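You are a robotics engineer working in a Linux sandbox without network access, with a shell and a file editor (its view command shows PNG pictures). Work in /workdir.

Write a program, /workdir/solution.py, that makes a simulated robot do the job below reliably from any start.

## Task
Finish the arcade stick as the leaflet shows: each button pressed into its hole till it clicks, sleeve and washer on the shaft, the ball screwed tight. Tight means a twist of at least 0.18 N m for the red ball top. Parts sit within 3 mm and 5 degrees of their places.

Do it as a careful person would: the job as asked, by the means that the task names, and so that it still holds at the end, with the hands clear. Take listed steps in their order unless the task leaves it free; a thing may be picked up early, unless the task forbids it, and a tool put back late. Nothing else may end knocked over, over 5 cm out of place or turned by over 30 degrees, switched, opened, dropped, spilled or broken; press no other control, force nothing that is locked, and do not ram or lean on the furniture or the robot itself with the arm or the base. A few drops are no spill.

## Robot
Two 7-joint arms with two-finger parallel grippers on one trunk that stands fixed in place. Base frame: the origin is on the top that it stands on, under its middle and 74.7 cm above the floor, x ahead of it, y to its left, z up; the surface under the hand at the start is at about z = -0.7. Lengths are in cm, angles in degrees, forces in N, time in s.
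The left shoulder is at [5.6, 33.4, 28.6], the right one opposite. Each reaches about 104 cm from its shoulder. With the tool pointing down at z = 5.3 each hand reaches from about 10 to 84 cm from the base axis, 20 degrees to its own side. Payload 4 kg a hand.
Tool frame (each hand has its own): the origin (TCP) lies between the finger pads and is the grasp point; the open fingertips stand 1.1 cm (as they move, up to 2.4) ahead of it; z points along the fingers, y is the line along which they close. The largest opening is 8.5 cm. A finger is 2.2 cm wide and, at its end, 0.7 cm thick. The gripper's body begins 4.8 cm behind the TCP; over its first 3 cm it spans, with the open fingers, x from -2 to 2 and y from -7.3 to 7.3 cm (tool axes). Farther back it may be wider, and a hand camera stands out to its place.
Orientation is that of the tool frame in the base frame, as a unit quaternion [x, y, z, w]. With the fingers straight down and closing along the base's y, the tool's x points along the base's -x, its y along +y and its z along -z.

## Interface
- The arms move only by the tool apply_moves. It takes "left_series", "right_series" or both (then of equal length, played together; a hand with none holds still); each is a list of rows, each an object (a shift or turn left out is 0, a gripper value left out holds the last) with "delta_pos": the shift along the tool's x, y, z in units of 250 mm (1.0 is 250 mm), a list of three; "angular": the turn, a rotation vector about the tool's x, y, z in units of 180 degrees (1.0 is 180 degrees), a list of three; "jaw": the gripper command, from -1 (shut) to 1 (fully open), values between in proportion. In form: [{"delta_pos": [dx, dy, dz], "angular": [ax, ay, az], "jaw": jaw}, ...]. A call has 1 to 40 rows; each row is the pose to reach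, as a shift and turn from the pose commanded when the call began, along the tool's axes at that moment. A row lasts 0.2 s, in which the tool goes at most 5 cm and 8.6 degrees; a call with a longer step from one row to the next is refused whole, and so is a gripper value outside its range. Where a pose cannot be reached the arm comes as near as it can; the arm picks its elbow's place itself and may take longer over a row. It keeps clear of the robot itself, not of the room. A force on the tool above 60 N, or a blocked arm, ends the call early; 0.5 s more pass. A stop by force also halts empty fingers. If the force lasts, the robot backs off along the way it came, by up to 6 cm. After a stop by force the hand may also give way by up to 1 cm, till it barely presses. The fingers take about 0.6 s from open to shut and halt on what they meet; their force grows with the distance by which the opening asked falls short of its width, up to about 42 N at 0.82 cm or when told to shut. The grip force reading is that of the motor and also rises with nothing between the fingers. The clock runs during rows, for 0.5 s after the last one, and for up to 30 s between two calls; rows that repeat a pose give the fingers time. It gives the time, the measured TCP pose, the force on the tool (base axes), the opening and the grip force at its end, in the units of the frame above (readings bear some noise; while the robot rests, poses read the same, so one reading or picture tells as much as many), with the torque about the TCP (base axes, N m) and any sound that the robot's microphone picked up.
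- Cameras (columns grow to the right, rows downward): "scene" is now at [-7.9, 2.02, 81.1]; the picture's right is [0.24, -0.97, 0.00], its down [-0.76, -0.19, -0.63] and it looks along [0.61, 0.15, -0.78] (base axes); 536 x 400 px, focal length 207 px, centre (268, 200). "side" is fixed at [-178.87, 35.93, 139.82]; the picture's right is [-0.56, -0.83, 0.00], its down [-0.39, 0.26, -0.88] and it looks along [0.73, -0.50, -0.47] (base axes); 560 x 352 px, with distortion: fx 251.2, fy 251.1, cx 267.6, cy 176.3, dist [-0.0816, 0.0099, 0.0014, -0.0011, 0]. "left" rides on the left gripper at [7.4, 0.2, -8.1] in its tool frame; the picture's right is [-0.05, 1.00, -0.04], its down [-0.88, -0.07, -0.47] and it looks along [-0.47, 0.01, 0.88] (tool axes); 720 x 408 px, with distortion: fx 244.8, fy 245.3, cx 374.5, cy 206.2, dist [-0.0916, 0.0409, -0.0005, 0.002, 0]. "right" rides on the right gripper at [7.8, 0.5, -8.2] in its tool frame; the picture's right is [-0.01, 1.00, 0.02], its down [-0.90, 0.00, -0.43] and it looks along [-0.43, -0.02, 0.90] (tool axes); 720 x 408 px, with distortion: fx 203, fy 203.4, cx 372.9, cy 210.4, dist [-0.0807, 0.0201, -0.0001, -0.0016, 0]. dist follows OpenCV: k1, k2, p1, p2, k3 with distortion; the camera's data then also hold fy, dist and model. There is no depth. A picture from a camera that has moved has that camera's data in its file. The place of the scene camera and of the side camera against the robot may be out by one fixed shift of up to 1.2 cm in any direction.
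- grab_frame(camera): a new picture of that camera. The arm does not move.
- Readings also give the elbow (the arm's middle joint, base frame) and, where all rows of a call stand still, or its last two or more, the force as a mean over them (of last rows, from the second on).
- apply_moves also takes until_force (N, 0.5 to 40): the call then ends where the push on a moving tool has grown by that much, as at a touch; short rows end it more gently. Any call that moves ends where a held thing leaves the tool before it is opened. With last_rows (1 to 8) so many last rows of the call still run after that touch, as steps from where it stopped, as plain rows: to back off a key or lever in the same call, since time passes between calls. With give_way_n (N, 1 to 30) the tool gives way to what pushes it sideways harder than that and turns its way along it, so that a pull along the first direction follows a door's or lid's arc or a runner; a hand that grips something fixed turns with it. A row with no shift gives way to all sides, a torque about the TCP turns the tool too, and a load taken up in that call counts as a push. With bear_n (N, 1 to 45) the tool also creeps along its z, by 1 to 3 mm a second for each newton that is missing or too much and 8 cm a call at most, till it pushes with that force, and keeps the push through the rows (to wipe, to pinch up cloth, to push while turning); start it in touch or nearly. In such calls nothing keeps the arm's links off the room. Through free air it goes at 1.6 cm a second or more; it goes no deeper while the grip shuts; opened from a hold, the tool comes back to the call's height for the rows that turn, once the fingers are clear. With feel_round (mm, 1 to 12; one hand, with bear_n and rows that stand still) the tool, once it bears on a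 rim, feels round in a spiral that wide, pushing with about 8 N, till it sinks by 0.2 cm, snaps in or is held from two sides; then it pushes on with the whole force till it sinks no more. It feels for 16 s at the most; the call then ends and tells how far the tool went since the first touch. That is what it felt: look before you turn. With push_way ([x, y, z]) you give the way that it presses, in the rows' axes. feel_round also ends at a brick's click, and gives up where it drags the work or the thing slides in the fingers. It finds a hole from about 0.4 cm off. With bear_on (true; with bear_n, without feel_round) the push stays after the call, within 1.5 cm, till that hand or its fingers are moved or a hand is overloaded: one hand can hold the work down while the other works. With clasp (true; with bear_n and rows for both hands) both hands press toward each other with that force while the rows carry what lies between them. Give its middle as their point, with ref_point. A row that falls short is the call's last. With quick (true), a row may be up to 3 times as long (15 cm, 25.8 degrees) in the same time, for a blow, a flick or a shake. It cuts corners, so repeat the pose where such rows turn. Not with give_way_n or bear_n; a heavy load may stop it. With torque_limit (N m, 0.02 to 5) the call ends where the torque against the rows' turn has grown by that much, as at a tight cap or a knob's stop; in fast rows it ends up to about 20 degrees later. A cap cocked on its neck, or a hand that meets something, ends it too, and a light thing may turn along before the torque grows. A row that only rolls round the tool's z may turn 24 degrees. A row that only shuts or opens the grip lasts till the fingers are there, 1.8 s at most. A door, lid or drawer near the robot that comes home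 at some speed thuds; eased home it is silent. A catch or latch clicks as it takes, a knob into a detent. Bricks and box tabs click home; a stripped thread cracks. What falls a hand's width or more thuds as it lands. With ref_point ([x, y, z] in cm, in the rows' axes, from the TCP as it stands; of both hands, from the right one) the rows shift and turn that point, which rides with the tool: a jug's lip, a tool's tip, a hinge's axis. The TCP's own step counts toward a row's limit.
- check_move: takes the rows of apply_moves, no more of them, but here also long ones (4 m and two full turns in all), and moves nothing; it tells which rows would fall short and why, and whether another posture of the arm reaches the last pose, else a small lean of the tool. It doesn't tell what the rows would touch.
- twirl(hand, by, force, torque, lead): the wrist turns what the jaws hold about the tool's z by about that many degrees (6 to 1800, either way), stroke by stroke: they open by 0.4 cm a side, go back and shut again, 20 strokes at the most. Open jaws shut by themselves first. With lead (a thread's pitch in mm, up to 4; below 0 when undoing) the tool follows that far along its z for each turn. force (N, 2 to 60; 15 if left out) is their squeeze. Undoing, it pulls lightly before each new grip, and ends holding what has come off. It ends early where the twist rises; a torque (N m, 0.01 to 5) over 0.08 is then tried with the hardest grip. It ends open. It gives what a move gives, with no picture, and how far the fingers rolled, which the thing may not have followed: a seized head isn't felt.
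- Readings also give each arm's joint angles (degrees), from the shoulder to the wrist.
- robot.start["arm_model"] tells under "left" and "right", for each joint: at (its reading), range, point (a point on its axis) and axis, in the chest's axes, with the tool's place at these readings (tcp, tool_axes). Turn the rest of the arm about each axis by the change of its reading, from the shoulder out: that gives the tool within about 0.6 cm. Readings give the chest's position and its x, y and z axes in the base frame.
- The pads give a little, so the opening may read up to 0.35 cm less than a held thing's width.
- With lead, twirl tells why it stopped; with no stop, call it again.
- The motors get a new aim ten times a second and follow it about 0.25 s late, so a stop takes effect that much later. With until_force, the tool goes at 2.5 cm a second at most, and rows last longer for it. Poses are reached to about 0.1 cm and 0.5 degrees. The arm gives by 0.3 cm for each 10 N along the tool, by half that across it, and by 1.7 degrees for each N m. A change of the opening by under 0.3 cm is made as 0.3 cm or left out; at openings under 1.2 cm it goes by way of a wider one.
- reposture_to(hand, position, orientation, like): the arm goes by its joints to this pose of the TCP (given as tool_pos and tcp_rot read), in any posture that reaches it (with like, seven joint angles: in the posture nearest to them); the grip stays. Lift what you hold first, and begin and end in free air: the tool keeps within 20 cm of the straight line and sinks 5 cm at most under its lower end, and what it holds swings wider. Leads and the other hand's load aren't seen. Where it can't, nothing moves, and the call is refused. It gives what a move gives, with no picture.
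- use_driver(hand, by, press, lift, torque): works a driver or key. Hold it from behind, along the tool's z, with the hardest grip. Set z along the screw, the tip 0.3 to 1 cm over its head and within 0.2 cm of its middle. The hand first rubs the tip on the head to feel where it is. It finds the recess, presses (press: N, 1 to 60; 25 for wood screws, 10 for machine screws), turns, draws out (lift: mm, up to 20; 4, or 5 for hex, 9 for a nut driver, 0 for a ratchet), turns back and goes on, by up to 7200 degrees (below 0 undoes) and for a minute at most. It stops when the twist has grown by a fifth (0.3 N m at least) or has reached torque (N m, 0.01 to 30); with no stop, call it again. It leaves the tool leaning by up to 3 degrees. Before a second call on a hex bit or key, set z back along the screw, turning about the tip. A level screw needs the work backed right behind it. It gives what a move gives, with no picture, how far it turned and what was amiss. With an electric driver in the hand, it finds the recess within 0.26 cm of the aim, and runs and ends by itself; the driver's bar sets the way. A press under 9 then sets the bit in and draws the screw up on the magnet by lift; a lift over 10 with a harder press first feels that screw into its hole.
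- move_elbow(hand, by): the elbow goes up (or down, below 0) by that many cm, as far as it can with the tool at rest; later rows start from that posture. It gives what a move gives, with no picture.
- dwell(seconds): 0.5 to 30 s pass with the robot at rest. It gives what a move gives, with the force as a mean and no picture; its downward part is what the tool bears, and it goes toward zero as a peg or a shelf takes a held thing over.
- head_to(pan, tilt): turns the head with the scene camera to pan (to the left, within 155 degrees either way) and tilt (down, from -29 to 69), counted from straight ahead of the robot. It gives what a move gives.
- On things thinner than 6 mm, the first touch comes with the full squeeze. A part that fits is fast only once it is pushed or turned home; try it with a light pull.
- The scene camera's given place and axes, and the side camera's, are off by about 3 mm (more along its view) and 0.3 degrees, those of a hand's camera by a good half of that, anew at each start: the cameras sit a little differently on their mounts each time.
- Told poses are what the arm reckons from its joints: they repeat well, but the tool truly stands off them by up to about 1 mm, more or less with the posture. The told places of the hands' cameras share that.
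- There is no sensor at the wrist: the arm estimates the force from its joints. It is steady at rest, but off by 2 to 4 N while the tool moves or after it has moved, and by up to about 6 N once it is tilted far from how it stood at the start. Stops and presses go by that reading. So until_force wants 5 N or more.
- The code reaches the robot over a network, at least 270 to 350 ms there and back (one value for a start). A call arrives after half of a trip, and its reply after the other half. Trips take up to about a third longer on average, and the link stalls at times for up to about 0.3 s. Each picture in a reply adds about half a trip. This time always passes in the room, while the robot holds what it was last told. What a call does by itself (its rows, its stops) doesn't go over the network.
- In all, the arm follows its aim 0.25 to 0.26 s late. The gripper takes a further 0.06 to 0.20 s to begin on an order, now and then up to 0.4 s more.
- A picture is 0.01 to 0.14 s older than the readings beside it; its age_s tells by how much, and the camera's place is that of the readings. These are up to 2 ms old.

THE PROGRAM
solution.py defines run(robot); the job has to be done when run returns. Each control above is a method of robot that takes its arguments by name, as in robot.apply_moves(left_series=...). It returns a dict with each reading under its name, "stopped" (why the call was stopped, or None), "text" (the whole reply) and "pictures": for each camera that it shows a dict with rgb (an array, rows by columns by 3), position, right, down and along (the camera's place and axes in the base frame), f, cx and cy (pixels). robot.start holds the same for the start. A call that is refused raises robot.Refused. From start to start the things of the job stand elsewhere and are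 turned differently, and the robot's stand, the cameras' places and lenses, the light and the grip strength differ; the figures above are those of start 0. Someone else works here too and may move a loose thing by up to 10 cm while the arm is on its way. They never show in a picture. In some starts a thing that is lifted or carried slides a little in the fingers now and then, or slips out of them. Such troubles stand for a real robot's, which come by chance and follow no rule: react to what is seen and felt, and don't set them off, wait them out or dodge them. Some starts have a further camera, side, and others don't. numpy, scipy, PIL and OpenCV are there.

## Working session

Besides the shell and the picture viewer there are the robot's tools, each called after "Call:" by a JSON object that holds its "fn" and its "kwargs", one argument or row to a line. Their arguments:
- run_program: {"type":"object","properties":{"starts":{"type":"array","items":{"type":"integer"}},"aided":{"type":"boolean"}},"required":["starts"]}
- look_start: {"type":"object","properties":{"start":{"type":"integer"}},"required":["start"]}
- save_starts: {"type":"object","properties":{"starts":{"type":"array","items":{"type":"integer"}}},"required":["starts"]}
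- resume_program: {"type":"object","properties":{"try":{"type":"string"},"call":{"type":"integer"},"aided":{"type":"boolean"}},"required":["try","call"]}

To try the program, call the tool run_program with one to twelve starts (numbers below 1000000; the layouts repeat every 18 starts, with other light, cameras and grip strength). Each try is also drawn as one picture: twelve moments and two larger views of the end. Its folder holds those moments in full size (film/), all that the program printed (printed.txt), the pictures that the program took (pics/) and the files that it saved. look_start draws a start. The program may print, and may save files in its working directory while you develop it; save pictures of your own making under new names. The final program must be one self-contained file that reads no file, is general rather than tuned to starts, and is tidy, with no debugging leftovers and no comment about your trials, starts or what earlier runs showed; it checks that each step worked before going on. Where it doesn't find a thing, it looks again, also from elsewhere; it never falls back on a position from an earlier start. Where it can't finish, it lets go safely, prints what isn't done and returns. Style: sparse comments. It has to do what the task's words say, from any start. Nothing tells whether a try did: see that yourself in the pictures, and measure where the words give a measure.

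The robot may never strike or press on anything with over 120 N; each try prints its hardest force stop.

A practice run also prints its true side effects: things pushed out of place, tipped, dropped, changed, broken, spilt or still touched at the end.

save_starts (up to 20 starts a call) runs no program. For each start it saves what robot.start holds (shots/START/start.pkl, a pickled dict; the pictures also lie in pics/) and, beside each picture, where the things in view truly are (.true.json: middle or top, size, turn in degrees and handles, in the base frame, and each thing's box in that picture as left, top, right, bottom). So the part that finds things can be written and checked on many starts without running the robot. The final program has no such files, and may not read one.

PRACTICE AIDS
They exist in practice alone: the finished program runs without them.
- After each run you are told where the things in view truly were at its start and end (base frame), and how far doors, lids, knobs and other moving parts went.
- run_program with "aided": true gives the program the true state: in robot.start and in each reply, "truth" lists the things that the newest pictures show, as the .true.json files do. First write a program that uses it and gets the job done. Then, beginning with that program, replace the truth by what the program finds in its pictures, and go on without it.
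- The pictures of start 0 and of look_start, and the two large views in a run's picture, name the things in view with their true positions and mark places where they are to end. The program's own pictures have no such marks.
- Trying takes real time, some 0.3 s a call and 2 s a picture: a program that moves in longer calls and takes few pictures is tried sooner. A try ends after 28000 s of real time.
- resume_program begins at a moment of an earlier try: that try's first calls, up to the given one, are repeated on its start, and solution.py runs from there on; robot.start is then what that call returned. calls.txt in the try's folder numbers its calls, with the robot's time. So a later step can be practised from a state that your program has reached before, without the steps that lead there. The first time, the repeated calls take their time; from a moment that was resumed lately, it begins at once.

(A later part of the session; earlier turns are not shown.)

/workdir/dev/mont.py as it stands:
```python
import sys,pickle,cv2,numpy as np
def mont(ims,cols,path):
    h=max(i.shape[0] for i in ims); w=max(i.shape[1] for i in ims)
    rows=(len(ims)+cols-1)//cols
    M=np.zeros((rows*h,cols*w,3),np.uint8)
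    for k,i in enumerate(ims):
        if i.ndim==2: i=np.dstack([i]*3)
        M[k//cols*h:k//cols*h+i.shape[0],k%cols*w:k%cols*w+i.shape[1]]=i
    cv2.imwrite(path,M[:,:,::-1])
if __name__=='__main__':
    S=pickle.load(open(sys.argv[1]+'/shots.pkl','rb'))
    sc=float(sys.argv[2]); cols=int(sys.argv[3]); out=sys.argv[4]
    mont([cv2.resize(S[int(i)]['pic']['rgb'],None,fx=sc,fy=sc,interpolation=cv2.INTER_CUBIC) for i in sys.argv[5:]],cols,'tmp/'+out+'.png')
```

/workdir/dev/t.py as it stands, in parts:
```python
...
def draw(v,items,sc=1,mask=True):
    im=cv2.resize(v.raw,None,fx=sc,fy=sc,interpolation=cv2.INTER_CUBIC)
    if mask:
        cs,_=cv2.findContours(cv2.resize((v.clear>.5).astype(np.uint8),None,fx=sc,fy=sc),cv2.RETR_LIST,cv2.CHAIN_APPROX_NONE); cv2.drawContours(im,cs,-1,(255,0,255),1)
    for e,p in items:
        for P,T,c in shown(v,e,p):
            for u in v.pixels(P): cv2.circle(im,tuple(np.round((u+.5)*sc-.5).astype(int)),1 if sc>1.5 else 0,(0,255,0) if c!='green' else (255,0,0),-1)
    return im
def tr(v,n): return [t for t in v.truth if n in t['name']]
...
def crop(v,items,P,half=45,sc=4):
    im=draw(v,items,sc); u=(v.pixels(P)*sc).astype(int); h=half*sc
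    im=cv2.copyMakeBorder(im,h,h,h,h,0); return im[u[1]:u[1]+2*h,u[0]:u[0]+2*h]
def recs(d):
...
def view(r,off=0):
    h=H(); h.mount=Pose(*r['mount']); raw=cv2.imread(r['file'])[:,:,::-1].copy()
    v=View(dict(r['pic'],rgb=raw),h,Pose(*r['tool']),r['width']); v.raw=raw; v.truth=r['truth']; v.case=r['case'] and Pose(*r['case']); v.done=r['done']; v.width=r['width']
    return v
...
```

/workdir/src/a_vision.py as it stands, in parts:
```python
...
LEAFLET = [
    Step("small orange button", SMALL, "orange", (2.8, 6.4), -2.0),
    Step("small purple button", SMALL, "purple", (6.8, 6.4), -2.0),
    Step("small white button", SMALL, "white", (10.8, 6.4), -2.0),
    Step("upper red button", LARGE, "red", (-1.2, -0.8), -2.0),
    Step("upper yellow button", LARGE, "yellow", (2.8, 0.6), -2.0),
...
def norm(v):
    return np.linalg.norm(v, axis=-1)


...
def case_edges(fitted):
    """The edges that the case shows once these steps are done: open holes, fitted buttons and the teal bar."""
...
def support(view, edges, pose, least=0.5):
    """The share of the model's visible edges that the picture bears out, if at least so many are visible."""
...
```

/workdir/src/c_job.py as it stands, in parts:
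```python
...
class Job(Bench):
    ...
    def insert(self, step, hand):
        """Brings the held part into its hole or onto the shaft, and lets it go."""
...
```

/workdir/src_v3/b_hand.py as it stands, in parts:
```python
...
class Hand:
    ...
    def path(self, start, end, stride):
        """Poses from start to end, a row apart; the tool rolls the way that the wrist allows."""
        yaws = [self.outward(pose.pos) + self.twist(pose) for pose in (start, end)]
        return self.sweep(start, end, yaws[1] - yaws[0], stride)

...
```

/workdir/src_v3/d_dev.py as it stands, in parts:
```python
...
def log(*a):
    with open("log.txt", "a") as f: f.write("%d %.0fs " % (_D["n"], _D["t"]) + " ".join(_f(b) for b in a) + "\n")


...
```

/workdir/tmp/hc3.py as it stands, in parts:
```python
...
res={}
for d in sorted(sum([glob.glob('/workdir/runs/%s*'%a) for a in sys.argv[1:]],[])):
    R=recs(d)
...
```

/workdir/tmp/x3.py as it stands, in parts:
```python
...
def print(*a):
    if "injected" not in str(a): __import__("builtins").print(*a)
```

```bash
cd /workdir && cat > dev/sl.sh <<'E'
# usage: sl.sh RUN [step-name-pattern]
d=/workdir/runs/$1
awk -v p="$2" '/=====/{on=($0~p)} on' $d/log.txt | grep "$3=====\|SLIP\|search\|stand_up\|plan_turn\|set down\|EVENT\|touched\|MISHAP\|hole\|felt\|width\|FAILED" | grep -v "injected" | sed 's/size \[[^]]*\]//; s/foot_top.*//; s/stopped in row [0-9]* ([a-z ]*)://; s/; the commanded.*//; s/it sank and.*//; s/TRUTH-est/T/' | sed 's/^\([0-9]*\) [0-9]*s/\1/' | cut -c1-125
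E
for s in 1 5 6 8; do echo "=== $s"; bash dev/sl.sh 022_start$s ball 'pull\|'; done
```

```text
=== 1
272 ===== ball top
277 hole 0.01 [0.00 -0.90 0.43]
284 SLIP at [63.47 -13.67 13.21] beyond -2.13
285 EVENT None thud [] [63.22 -13.76 15.96]
301 stand_up [[0.90 [63.47 -13.58 4.55] 0.00]] T [0.03 0.07 0.21]  tilt 0 
301 hole 0.01 [0.21 -0.98 -0.07]
301 plan_turn [left 8.16 3.50 39.55 -119.40 [0.16 8.00 0.00 40.00 -40 100.00]]
314 set down [-0.03 -0.14 0.86] 99.76 [-1.30 2.10 -1.00]
325 stand_up [[0.76 [48.58 -3.44 4.65] 0.00]] T [-1.04 -0.40 -0.07]  tilt 143 
325 hole 0.78 [0.57 0.15 0.81]
325 plan_turn [left 6.95 3.50 -124.10 -15.04 [0.00 6.95 0.00 40.00 25 79.09]]
338 set down [0.06 0.07 0.91] 79.11 [-1.40 2.90 -1.70]
349 stand_up [[0.75 [48.46 -3.45 4.65] 0.00]] T [-0.77 1.20 -0.01]  tilt 33 
349 hole 0.02 [0.53 -0.84 -0.12]
349 plan_turn [right 1.38 3.50 89.72 -119.35 [1.29 0.09 0.00 40.00 -40 0.89]]
361 set down [0.07 -0.01 1.10] 0.72 [-3.60 -0.80 -0.40]
370 stand_up [[0.73 [48.41 -3.54 4.68] 0.00]] T [0.03 -1.23 -0.19]  tilt 144 
370 hole 0.75 [-0.29 0.49 0.82]
370 plan_turn [right 7.14 3.50 -113.79 15.04 [0.00 7.11 0.02 40.00 25 82.28]]
382 set down [0.09 -0.01 1.01] 82.06 [-1.20 -0.50 2.60]
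391 stand_up [[0.75 [48.53 -3.43 4.65] 0.00]] T [-0.78 -1.11 -0.00]  tilt 33 
391 hole 0.03 [0.53 -0.85 -0.05]
391 plan_turn [left 1.23 3.50 101.24 -75.66 [0.00 0.21 1.02 40.00 40 2.06]]
405 set down [-0.04 0.10 0.81] 2.03 [0.50 1.00 -1.00]
416 stand_up [[0.74 [48.59 -3.47 4.66] 0.00]] T [0.63 1.14 -0.19]  tilt 96 
416 hole 0.27 [-0.53 -0.82 0.20]
416 plan_turn [left 3.12 3.50 -83.24 -104.43 [2.45 0.67 0.00 55.00 -40 6.73]]
429 set down [0.04 -0.03 -0.04] 6.63 [-0.70 2.20 -0.80]
441 stand_up [[0.84 [53.25 -12.90 4.59] 0.00]] T [0.02 0.17 -0.19]  tilt 0 
441 hole 0.02 [0.08 -0.99 -0.08]
446 hole 0.01 [0.18 -0.88 0.45]
457 felt [0.03 -0.07 4.02]  
459 pull 0.30 0.12 [-4.30 -2.20 -3.60]
460 pull 0.45 0.12 [-4.00 -2.20 -6.10]
=== 5
311 ===== ball top
316 hole 0.01 [-0.11 -0.90 0.43]
322 SLIP at [76.54 -16.64 9.71] beyond 11.47
323 EVENT None thud [] [76.11 -16.49 12.23]
339 stand_up [[0.89 [76.40 -16.66 0.29] 0.00]] T [-0.19 -0.03 0.22]  tilt 0 
339 hole 0.00 [-0.04 -0.99 -0.10]
339 plan_turn [left 8.44 3.50 -24.97 -104.42 [0.69 7.75 0.00 45.00 -40 95.00]]
352 set down [-0.08 -0.06 0.96] 95.08 [0.60 -2.30 1.20]
362 stand_up [[0.74 [57.67 -5.67 4.38] 0.00]] T [-1.04 -0.68 -0.07]  tilt 163 
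362 hole 0.81 [-0.11 0.32 0.94]
362 plan_turn [right 7.53 3.50 -98.31 76.23 [0.00 6.00 1.53 40.00 60 59.97]]
375 set down [0.04 -0.04 1.28] 59.96 [-0.70 0.20 0.60]
385 stand_up [[0.72 [57.55 -5.69 4.33] 0.00]] T [0.03 -0.63 -0.13]  tilt 51 
385 hole 0.01 [-0.32 -0.95 0.07]
385 plan_turn [left 0.00 3.50 -39.87 -119.39 [0.00 0.00 0.00 20.00 -40 0.04]]
398 set down [0.03 -0.03 -0.04] 0.37 [0.60 -2.70 1.70]
410 stand_up [[0.76 [52.83 4.08 4.35] 0.00]] T [0.26 0.33 -0.18]  tilt 0 
410 hole 0.01 [-0.60 -0.79 -0.13]
415 hole 0.01 [0.31 -0.95 -0.05]
426 felt [0.02 -0.04 4.02]  
428 pull 0.30 0.13 [-1.70 0.00 -2.70]
429 pull 0.45 0.13 [-2.90 0.10 -6.00]
430 pull 0.60 0.17 [-2.30 -0.30 -11.10]
=== 6
285 ===== ball top
290 hole 0.04 [-0.40 -0.80 0.45]
295 SLIP at [79.45 -32.41 2.49] beyond 23.83
310 stand_up [[0.80 [79.32 -32.45 0.40] 0.00]] T [-0.16 -0.10 0.25]  tilt 0 
310 hole 0.04 [-0.73 -0.67 -0.13]
310 plan_turn [right 8.30 3.50 -41.15 -119.33 [0.30 8.00 0.00 40.00 -40 100.00]]
322 set down [-0.00 -0.10 1.02] 100.25 [1.10 0.60 3.60]
332 stand_up [[0.71 [51.23 -11.75 4.45] 0.00]] T [-0.02 -1.28 -0.03]  tilt 159 
332 hole 0.63 [-0.08 0.36 0.93]
332 plan_turn [right 7.79 3.50 -102.93 -15.05 [0.00 7.67 0.12 40.00 25 93.40]]
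344 set down [-0.01 -0.02 1.22] 93.22 [1.40 -0.90 0.40]
353 stand_up [[0.69 [51.06 -11.58 4.45] 0.00]] T [-1.55 -0.21 -0.04]  tilt 34 
353 hole 0.01 [0.15 -0.98 -0.12]
353 plan_turn [right 2.32 3.50 -15.24 -91.48 [0.18 0.32 1.82 30.00 60 3.22]]
366 set down [-0.05 0.13 1.08] 3.41 [-0.40 0.50 1.30]
376 stand_up [[0.68 [51.20 -11.65 4.45] 0.00]] T [-0.25 0.73 -0.15]  tilt 112 
376 hole 0.22 [0.70 -0.58 0.42]
376 plan_turn [right 2.80 3.50 114.30 76.30 [0.00 0.95 1.85 40.00 65 9.54]]
389 set down [0.03 0.03 0.07] 9.76 [0.60 -0.10 1.90]
402 stand_up [[0.82 [60.86 -6.51 4.43] 0.00]] T [-0.10 -0.12 -0.15]  tilt 0 
402 hole 0.02 [0.08 -1.00 -0.05]
407 hole 0.01 [-0.19 -0.79 0.58]
418 felt [0.06 0.04 4.01]  
420 pull 0.30 0.13 [4.70 -2.20 -1.60]
421 pull 0.45 0.13 [4.90 -3.40 -4.70]
422 pull 0.60 0.13 [6.10 -2.70 -7.70]
=== 8
247 ===== ball top
252 hole 0.01 [0.00 -0.90 0.43]
258 SLIP at [81.77 -20.54 4.24] beyond 20.07
273 stand_up [[0.74 [81.76 -20.59 -0.25] 0.00]] T [0.00 -0.05 0.26]  tilt 0 
273 hole 0.03 [-0.40 -0.90 -0.15]
273 plan_turn [right 8.14 3.50 -29.89 -104.41 [0.14 8.00 0.00 40.00 -40 100.00]]
285 set down [0.01 -0.10 0.97] 99.85 [0.20 -1.80 2.50]
295 stand_up [[0.71 [53.42 7.79 3.67] 0.00]] T [0.42 -1.13 -0.02]  tilt 159 
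295 hole 0.80 [-0.17 0.30 0.94]
295 plan_turn [right 7.56 3.50 -120.78 -15.08 [0.00 7.56 0.00 40.00 30 91.20]]
301 touched 2.06 [-0.30 -1.40 1.70]
301 MISHAP the fingers met something beside it
348 MISHAP the case is nowhere to be seen
397 MISHAP the case is nowhere to be seen
443 MISHAP the case is nowhere to be seen
443 FAILED the ball top could not be fitted
```

```bash
cd /workdir && awk '$1>=301 && $1<=312' runs/022_start8/log.txt | cut -c1-100; echo; bash dev/sl.sh 022_start9 purple 'in_place\|near\|inserted\|held\|' | head -22; echo; bash dev/sl.sh 022_start4 purple 'in_place\|' | head -12
```

```text
301 623s touched 2.06 [-0.30 -1.40 1.70]
301 623s MISHAP the fingers met something beside it
304 629s seek_case [56.11 3.54 3.59] 0.36
304 629s seek_case [56.11 3.54 3.59] 0.36
304 629s seek_case [56.11 3.54 3.59] 0.36
306 633s seek_case [56.12 3.54 3.59] 0.36
306 633s seek_case [56.12 3.54 3.59] 0.36
306 633s seek_case [56.12 3.54 3.59] 0.36
308 638s seek_case [56.16 3.53 3.59] 0.31
308 638s seek_case [56.16 3.53 3.59] 0.31
308 638s seek_case [56.16 3.53 3.59] 0.31

52 ===== small purple button
56 near [70.12 -10.52 -0.24] [-0.01 -0.02 -0.08] [0.80 0.80] T [0.08 0.02 -0.11]  tilt 0 
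60 held [0.10 -0.00 3.27] slide 0.00 0.63 0.63 T [0.04 0.00 -0.03]  tilt 0 
64 held [0.10 -0.00 3.27] slide 0.00 0.58 0.58 T [-0.03 0.03 0.02]  tilt 0 
65 SLIP at [39.32 8.68 5.96] beyond -3.19
75 in_place 0.28 [0.00 0.01 0.69] purple T [-0.21 -0.29 1.38]  tilt 18 
80 near [39.02 8.41 3.13] [-0.13 -0.03 -0.29] [0.53 0.43] T [0.08 -0.01 -0.08]  tilt 18 
84 held [-0.03 -0.00 3.14] slide 0.00 0.32 0.32 T [0.13 0.07 -0.22]  tilt 16 
88 held [-0.03 -0.00 3.14] slide 0.00 0.29 0.29 T [0.12 0.00 -0.25]  tilt 15 
90 inserted 0.03 0.47 [0.30 0.90 0.80]
92 held [-0.03 -0.00 3.14] slide 0.00 0.25 0.25 T [0.06 0.02 -0.26]  tilt 14 
95 felt [-0.18 -0.26 -0.54]  
95 inserted -0.54 -0.10 [-0.60 0.20 1.60]
98 in_place 0.29 [-0.02 -0.01 0.54] purple T [-0.12 -0.17 1.28]  tilt 11 
98 MISHAP it is not seen at its place
104 in_place 0.30 [-0.01 -0.00 0.59] purple T [-0.10 -0.17 1.28]  tilt 11 
109 near [39.25 8.43 3.11] [-0.16 -0.03 -0.34] [0.62 0.54] T [-0.05 0.07 -0.16]  tilt 11 
113 held [0.03 0.00 3.20] slide 0.00 0.29 0.29 T [-0.02 0.01 -0.23]  tilt 10 
117 held [0.03 0.00 3.20] slide 0.00 0.37 0.37 T [-0.04 0.05 -0.23]  tilt 10 
119 inserted 0.06 0.56 [0.50 0.50 1.90]
121 held [0.03 0.00 3.20] slide 0.15 0.29 0.47 T [0.01 0.04 -0.23]  tilt 10 
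124 felt [-0.09 -0.30 -0.65]  

52 ===== small purple button
62 SLIP at [57.84 -17.25 5.79] beyond -1.53
71 in_place 0.05 [-0.00 -0.00 1.41] white T [2.32 2.91 1.20]  tilt 116 
78 search [[0.49 [58.32 -15.78 4.68] 83.01]]
84 stand_up [] T [0.13 -0.05 0.11]  tilt 116 
89 search []
93 search []
98 search [[0.33 [57.36 -12.78 3.81] 81.18]]
105 stand_up [] T [0.39 0.07 0.94]  tilt 116 
110 search [[0.43 [58.47 -15.71 4.92] 79.98]]
116 stand_up [] T [0.08 -0.11 -0.21]  tilt 116 
121 search [[0.20 [58.63 -16.14 5.01] 84.11]]
```

```bash
cd /workdir && cat > tmp/s.py <<'E'
import sys; sys.path.insert(0,'/workdir/dev')
from t import *
ims=[]
for s,n in ((9,75),(9,98),(4,84)):
    v=view(recs('/workdir/runs/022_start%d'%s)[n]); ims.append(crop(v,[],np.array(tr(v,'purple')[0]['centre']),60,3))
R=recs('/workdir/runs/022_start8')
v=view(R[304]); F=[LEAFLET[i] for i in (1,4,5,8,9)]; b=draw(v,[(case_edges(F),v.case)],1.5)
print(support(v,case_edges(F),v.case,.6))
cv2.imwrite('/workdir/tmp/a.png',np.vstack([np.hstack(ims),b])[:,:,::-1])
E
python3 tmp/s.py
```

```text
0.33113299129297696
```

View /workdir/tmp/a.png

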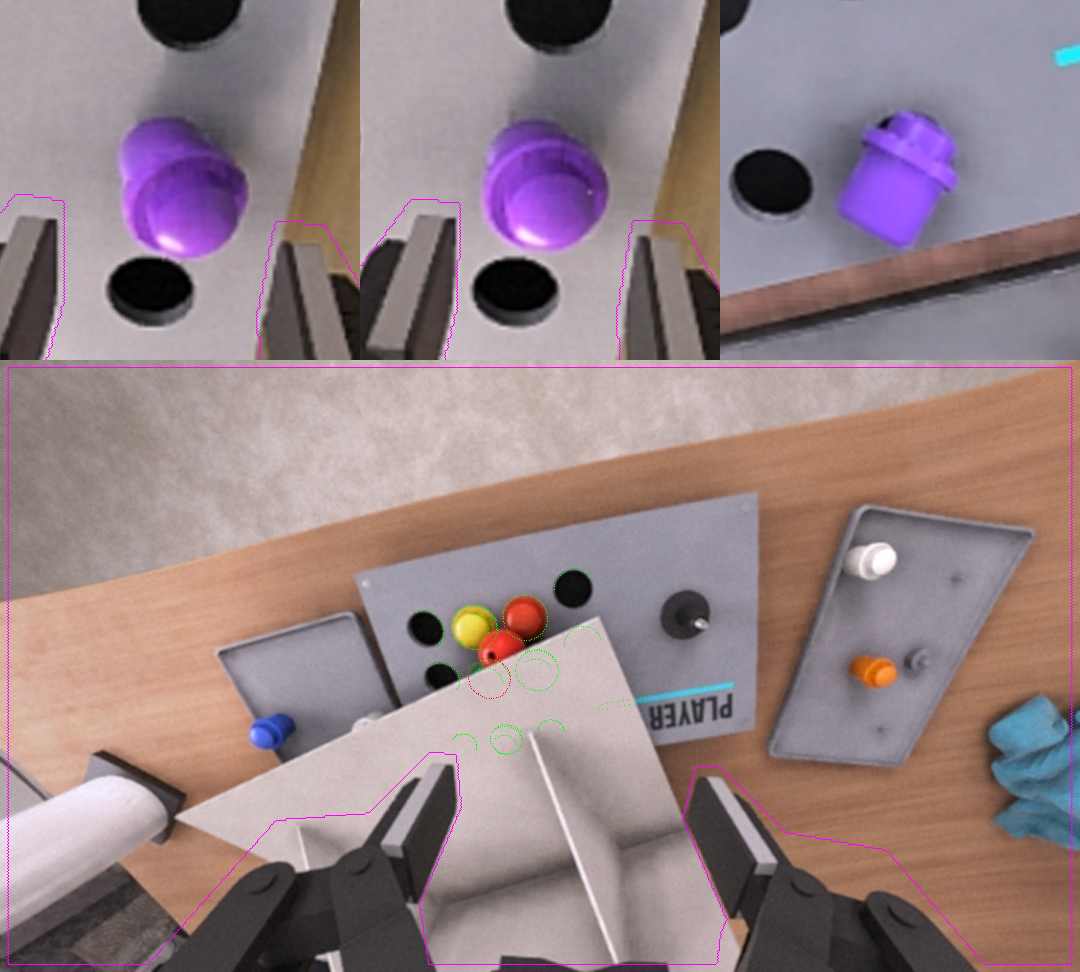

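```bash
cd /workdir && awk '$1>=294 && $1<=303' runs/022_start8/moves.txt | cut -c1-130; cat > tmp/lf.py <<'E'
import sys; sys.path.insert(0,'/workdir/dev')
from t import *
for d in sorted(sum([glob.glob('/workdir/runs/%s*'%a) for a in sys.argv[1:]],[])):
    last={}
    for n,r in recs(d).items():
        for t in r['truth'] or []:
            if 'leaflet' in t['name'] or 'tray' in t['name'] or 'case' in t['name']:
                k=t['name']
                if k in last and (norm(np.subtract(t['centre'],last[k][1]))>.6): print(d[-11:],k,last[k],'->',n,t['centre'],t.get('tilt'))
                if k not in last and 'leaflet' in k and len(sys.argv)==2: print(d[-11:],t['centre'],t['size'],t['yaw'],t.get('tilt'))
                last[k]=(n,t['centre'])
E
python3 tmp/lf.py 022; bash dev/sl.sh 022_start12 ball | sed -n '4,30p'
```

```text
294 601.90 l apply 16 [53.05 8.86 13.34] yaw 83 F [-0.30 -0.50 0.10] w 8.51 [45 41 31 84 -23 60 -91]    
296 608.10 l apply 19 [42.54 59.13 34.11] yaw 35 F [1.10 -1.90 -0.30] w 8.51 [-9 21 39 78 -13 85 13]    
297 616.50 r apply 37 [53.66 7.27 12.61] yaw -81 F [-1.30 -1.30 0.70] w 4.03 [51 53 27 60 -23 71 -106]    
298 618.30 r apply 5 [53.44 7.17 12.50] yaw -80 F [-0.20 -0.90 1.20] w 4.76 [24 47 4 83 -55 54 -66]    
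299 620.20 r apply 2 [53.60 7.05 10.09] yaw -81 F [0.10 -0.10 1.30] w 4.76 [23 49 3 84 -56 52 -63]    
300 621.20 r apply 1 [53.52 7.02 9.56] yaw -80 F [-1.00 -0.50 2.40] w 4.76 [23 50 3 84 -57 52 -62]    
301 622.70 r apply 6 [53.57 7.15 9.25] yaw -80 F [-0.30 -1.40 1.70] w 4.76 [23 50 3 84 -57 52 -62] {'until_force': 7} stopped in r
302 624.20 r apply 2 [53.54 7.08 14.07] yaw -80 F [-0.30 -1.20 0.20] w 4.76 [24 46 4 83 -54 55 -67]    
303 629.00 r apply 20 [56.01 3.53 20.57] yaw 36 F [-1.70 0.70 0.60] w 8.51 [37 47 4 53 -2 79 1]    
/022_start1 [30.6, -26.6, 13.2] [42.0, 19.3, 26.5] 128.0 0
022_start12 [32.7, -24.5, 13.3] [42.0, 19.3, 26.5] 145.0 0
022_start12 arcade stick leaflet (610, [32.7, -24.5, 13.3]) -> 673 [39.6, -5.6, 8.5] 112
/022_start2 [28.4, -28.5, 12.8] [42.0, 19.3, 26.5] 129.0 0
/022_start4 [33.8, -30.9, 12.9] [42.0, 19.3, 26.5] 147.0 0
/022_start5 [34.1, -24.7, 13.0] [42.0, 19.3, 26.5] 143.0 0
/022_start6 [29.9, -24.8, 13.1] [42.0, 19.3, 26.5] 131.0 0
/022_start8 [35.3, 1.0, 5.5] [42.0, 19.3, 26.5] 154.0 104
/022_start8 button tray (295, [31.3, 13.4, -0.4]) -> 311 [31.4, 14.1, -0.4] 0
/022_start9 [22.9, -19.3, 12.4] [42.0, 19.3, 26.5] 134.0 0
602 EVENT None thud [] [75.06 -17.77 12.92]
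616 stand_up [[0.83 [72.77 -12.43 0.82] 0.00]] T [-2.53 5.24 0.19]  tilt 180 
616 hole 0.91 [0.01 -0.00 1.00]
616 plan_turn [left 8.00 3.50 -21.78 104.40 [0.03 7.97 0.00 40.00 -40 99.44]]
630 set down [0.04 -0.01 0.98] 99.15 [0.80 2.30 1.30]
640 stand_up [[0.71 [58.13 0.49 4.75] 0.00]] T [0.21 1.16 0.01]  tilt 36 
640 hole 0.03 [0.69 -0.72 -0.04]
640 plan_turn [right 3.77 3.50 -139.27 -76.16 [2.24 0.08 1.44 40.00 60 0.85]]
653 set down [0.01 0.07 0.59] 1.16 [-1.10 -1.40 3.20]
663 stand_up [[0.71 [58.32 0.47 4.64] 0.00]] T [-0.51 0.47 -0.21]  tilt 112 
663 hole 0.66 [0.75 -0.54 0.38]
663 plan_turn [right 2.48 3.50 -70.04 -119.35 [1.73 0.75 0.00 65.00 -40 7.51]]
670 touched 2.70 [-1.30 -0.10 5.50]
670 MISHAP the fingers met something beside it
718 MISHAP the case is nowhere to be seen
767 MISHAP the case is nowhere to be seen
813 MISHAP the case is nowhere to be seen
813 FAILED the ball top could not be fitted
```

View /workdir/runs/022_start8/film.png

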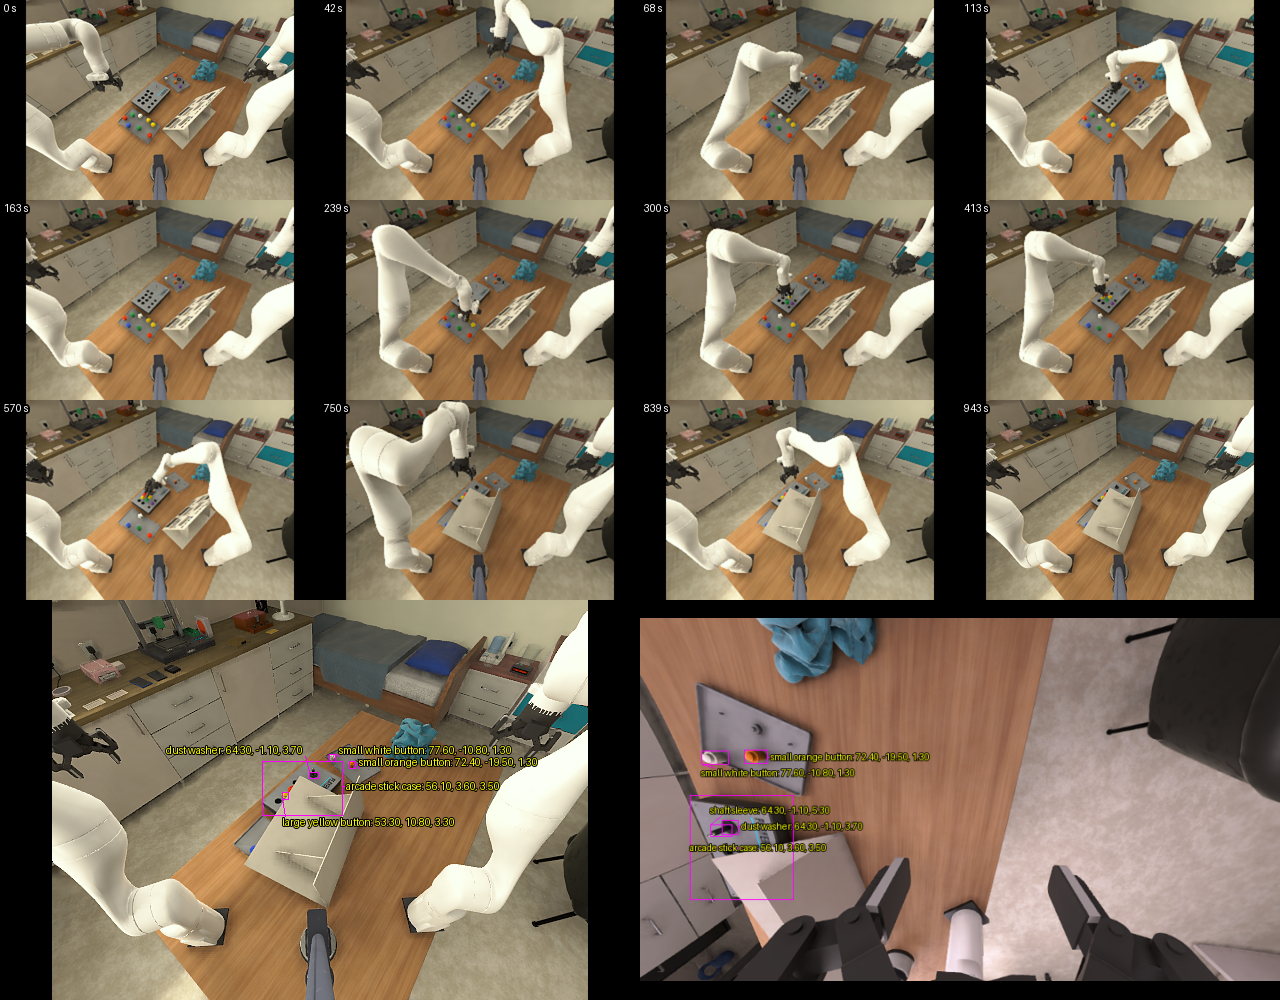

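```bash
cd /workdir && sed -i 's/>\.6): print/>(.25 if "leaf" in k else .6)): print/' tmp/lf.py && python3 tmp/lf.py 015 016 017 021; echo; bash dev/sl.sh 022_start4 washer 'in_place\|near\|above\|' | grep -v "search \[\]" | sed -n '3,22p'; echo; bash dev/sl.sh 022_start12 green 'in_place\|near\|inserted\|' | grep -v "search \[\]" | head -40; echo;  bash dev/sl.sh 022_start12 sleeve | grep -v "search \[\]" | head -20
```

```text
021_start10 arcade stick case (41, [56.0, -4.2, 3.4]) -> 43 [57.1, -12.5, 3.4] 0
021_start19 arcade stick case (23, [50.6, -8.2, 4.3]) -> 25 [45.0, -8.8, 4.3] 0
021_start32 arcade stick case (366, [50.3, -6.1, 3.6]) -> 371 [50.5, -6.3, 4.3] 3
021_start32 arcade stick case (371, [50.5, -6.3, 4.3]) -> 378 [50.2, -6.1, 3.6] 0

558 near [73.99 -24.30 0.95] [0.05 0.07 0.22] [0.87 0.92] T [0.11 0.00 -0.00]  tilt 0 
564 SLIP at [65.34 -11.78 6.80] beyond 1.77
574 in_place 0.19 [-0.00 0.00 0.87] black T [7.81 -12.63 -4.50]  tilt 180 
577 above []
582 search [[0.87 [65.60 -11.93 -0.33] 0.00] [0.41 [54.54 -6.96 4.41] 18.94] [0.32 [50.91 -4.61 4.36] 17.66]]
584 above []
592 stand_up [] T [11.21 -4.96 -4.76]  tilt 180 
598 stand_up [] T [14.83 -7.31 -4.71]  tilt 180 
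612 search [[0.66 [65.64 -11.91 -0.27] 0.00] [0.25 [45.04 -15.07 4.38] 20.18]]
614 above []
621 stand_up [] T [20.71 3.15 -4.72]  tilt 180 
626 search [[0.63 [65.54 -11.93 -0.42] 0.00]]
628 above []
633 search [[0.33 [65.66 -11.95 -0.21] 0.00] [0.12 [44.65 -14.95 4.52] 19.60]]
635 above []
642 stand_up [] T [21.06 3.00 -4.86]  tilt 180 
647 search [[0.57 [65.76 -11.88 -0.14] 0.00]]
650 above []
655 search [[0.26 [54.46 -6.96 4.40] 19.60]]
664 stand_up [] T [11.20 -4.97 -4.74]  tilt 180 

160 ===== upper green button
165 near [33.39 8.54 0.63] [0.01 0.01 0.00] [0.82 0.71] T [-0.09 0.06 -0.08]  tilt 0 
174 SLIP at [57.77 3.52 5.81] beyond -8.28
183 in_place 0.37 [-0.03 0.05 0.41] green T [0.19 0.23 0.99]  tilt 37 
188 near [58.30 3.85 3.84] [-0.15 0.23 -0.49] [0.37 0.46] T [-0.30 -0.05 -0.29]  tilt 37 
193 near [58.13 3.82 3.58] [-0.29 0.25 -0.70] [0.37 0.47] T [-0.13 -0.02 -0.03]  tilt 37 
198 near [58.36 3.86 3.86] [-0.10 0.26 -0.33] [0.35 0.40] T [-0.36 -0.06 -0.31]  tilt 37 
203 near [58.10 3.86 3.48] [-0.28 0.19 -0.49] [0.36 0.49] T [-0.10 -0.06 0.07]  tilt 37 
208 search [[0.52 [58.08 3.86 3.16] 0.00]]
212 near [58.09 3.86 3.37] [0.01 0.00 0.24] [0.42 0.43] T [-0.09 -0.06 0.18]  tilt 37 
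222 inserted -0.63 0.51 [0.20 0.10 0.10]
225 in_place 0.35 [0.00 0.02 0.63] green T [0.08 0.20 1.09]  tilt 37 
225 MISHAP it is not seen at its place
231 in_place 0.32 [-0.01 0.03 0.57] green T [0.07 0.24 1.09]  tilt 37 
238 search [[0.51 [58.00 3.89 3.18] 0.00]]
242 near [58.07 3.93 3.47] [0.11 0.00 0.41] [0.42 0.47] T [-0.17 -0.13 0.18]  tilt 37 
252 inserted -0.44 0.80 [0.40 -0.60 0.00]
255 in_place 0.35 [-0.00 0.02 0.51] green T [0.18 0.21 1.09]  tilt 37 
255 MISHAP it is not seen at its place
261 in_place 0.36 [-0.01 0.02 0.57] green T [0.18 0.25 1.09]  tilt 37 
266 near [58.02 3.86 3.43] [-0.30 0.22 -0.71] [0.34 0.46] T [-0.02 -0.06 0.22]  tilt 37 
271 near [58.10 3.90 3.48] [-0.25 0.26 -0.64] [0.39 0.48] T [-0.10 -0.10 0.17]  tilt 37 
276 near [58.12 3.83 3.69] [-0.20 0.15 -0.29] [0.33 0.47] T [-0.12 -0.03 -0.04]  tilt 37 
281 near [58.12 3.91 3.59] [-0.18 0.21 -0.27] [0.34 0.46] T [-0.12 -0.11 0.06]  tilt 37 
290 near [24.17 7.26 0.50] [0.02 -0.01 -0.00] [0.83 0.66] T [-0.07 0.04 0.05]  tilt 0 
300 inserted 0.85 1.35 [-0.60 -0.60 0.60]
305 felt [-0.19 0.19 0.30] None
305 inserted 0.30 0.80 [-2.90 -6.30 8.90]
310 felt [0.39 0.47 0.26] None
310 inserted 0.26 0.76 [-4.00 -3.10 8.60]
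315 felt [-0.25 0.12 0.54]  
315 inserted 0.54 1.05 [-0.90 -1.10 0.30]
316 MISHAP it would not go in
326 in_place 0.01 [-0.00 -0.00 1.63] white T [-32.70 2.76 -2.11]  tilt 82 
334 search [[0.68 [23.85 6.95 1.81] 79.95] [0.48 [11.30 14.54 1.51] 80.92]]
340 stand_up [[0.66 [23.82 6.89 1.95] 81.94]] T [-0.03 0.11 0.00]  tilt 82 
340 plan_turn [left 0.65 3.40 23.42 -45.41 [0.00 0.19 0.46 40.00 40 1.94]]
352 set down [-0.02 -0.05 0.03] 2.02 [-0.30 0.40 2.00]
362 stand_up [[0.76 [51.53 -16.88 4.60] 0.00]] T [-0.11 -0.12 -0.05]  tilt 0 
367 near [51.52 -16.91 4.60] [-0.00 -0.00 -0.02] [0.81 0.75] T [-0.02 0.01 -0.05]  tilt 0 

433 ===== sleeve
444 SLIP at [57.39 -15.32 5.75] beyond 1.28
460 search [[0.64 [59.31 -17.13 0.84] 89.95]]
466 stand_up [[0.62 [59.27 -17.11 0.77] 90.11]] T [-0.03 0.04 -0.14]  tilt 90 
466 plan_turn [right 59.55 3.35 -25.32 -89.98 [55.51 4.04 0.00 20.00 -20 90.11]]
471 touched 1.06 [2.50 -0.70 1.20]
471 MISHAP the fingers met something beside it
478 stand_up [[0.67 [59.26 -17.16 0.78] 90.45]] T [0.03 0.02 -0.06]  tilt 90 
478 plan_turn [right 59.83 3.35 -25.49 -89.98 [55.68 4.15 0.00 20.00 -20 90.45]]
483 touched 0.55 [0.20 -1.00 4.50]
483 MISHAP the fingers met something beside it
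490 stand_up [[0.68 [59.26 -17.14 0.72] 89.65]] T [0.03 0.07 -0.06]  tilt 90 
490 plan_turn [right 61.55 1.24 -115.82 -119.46 [57.44 4.12 0.00 35.00 -35 89.65]]
502 set down [0.02 0.01 0.02] 89.52 [-2.30 0.10 1.30]
511 stand_up [[0.86 [48.79 -7.23 5.27] 89.96]] T [-0.23 0.08 -0.09]  tilt 90 
511 plan_turn [left 1.44 1.24 137.10 -91.24 [0.04 0.00 1.39 35.00 55 0.04]]
526 set down [0.07 -0.01 -0.19] 0.17 [1.00 -0.60 3.10]
537 stand_up [[0.86 [48.11 -5.48 4.55] 0.00]] T [-0.11 -0.08 -0.06]  tilt 0 
```

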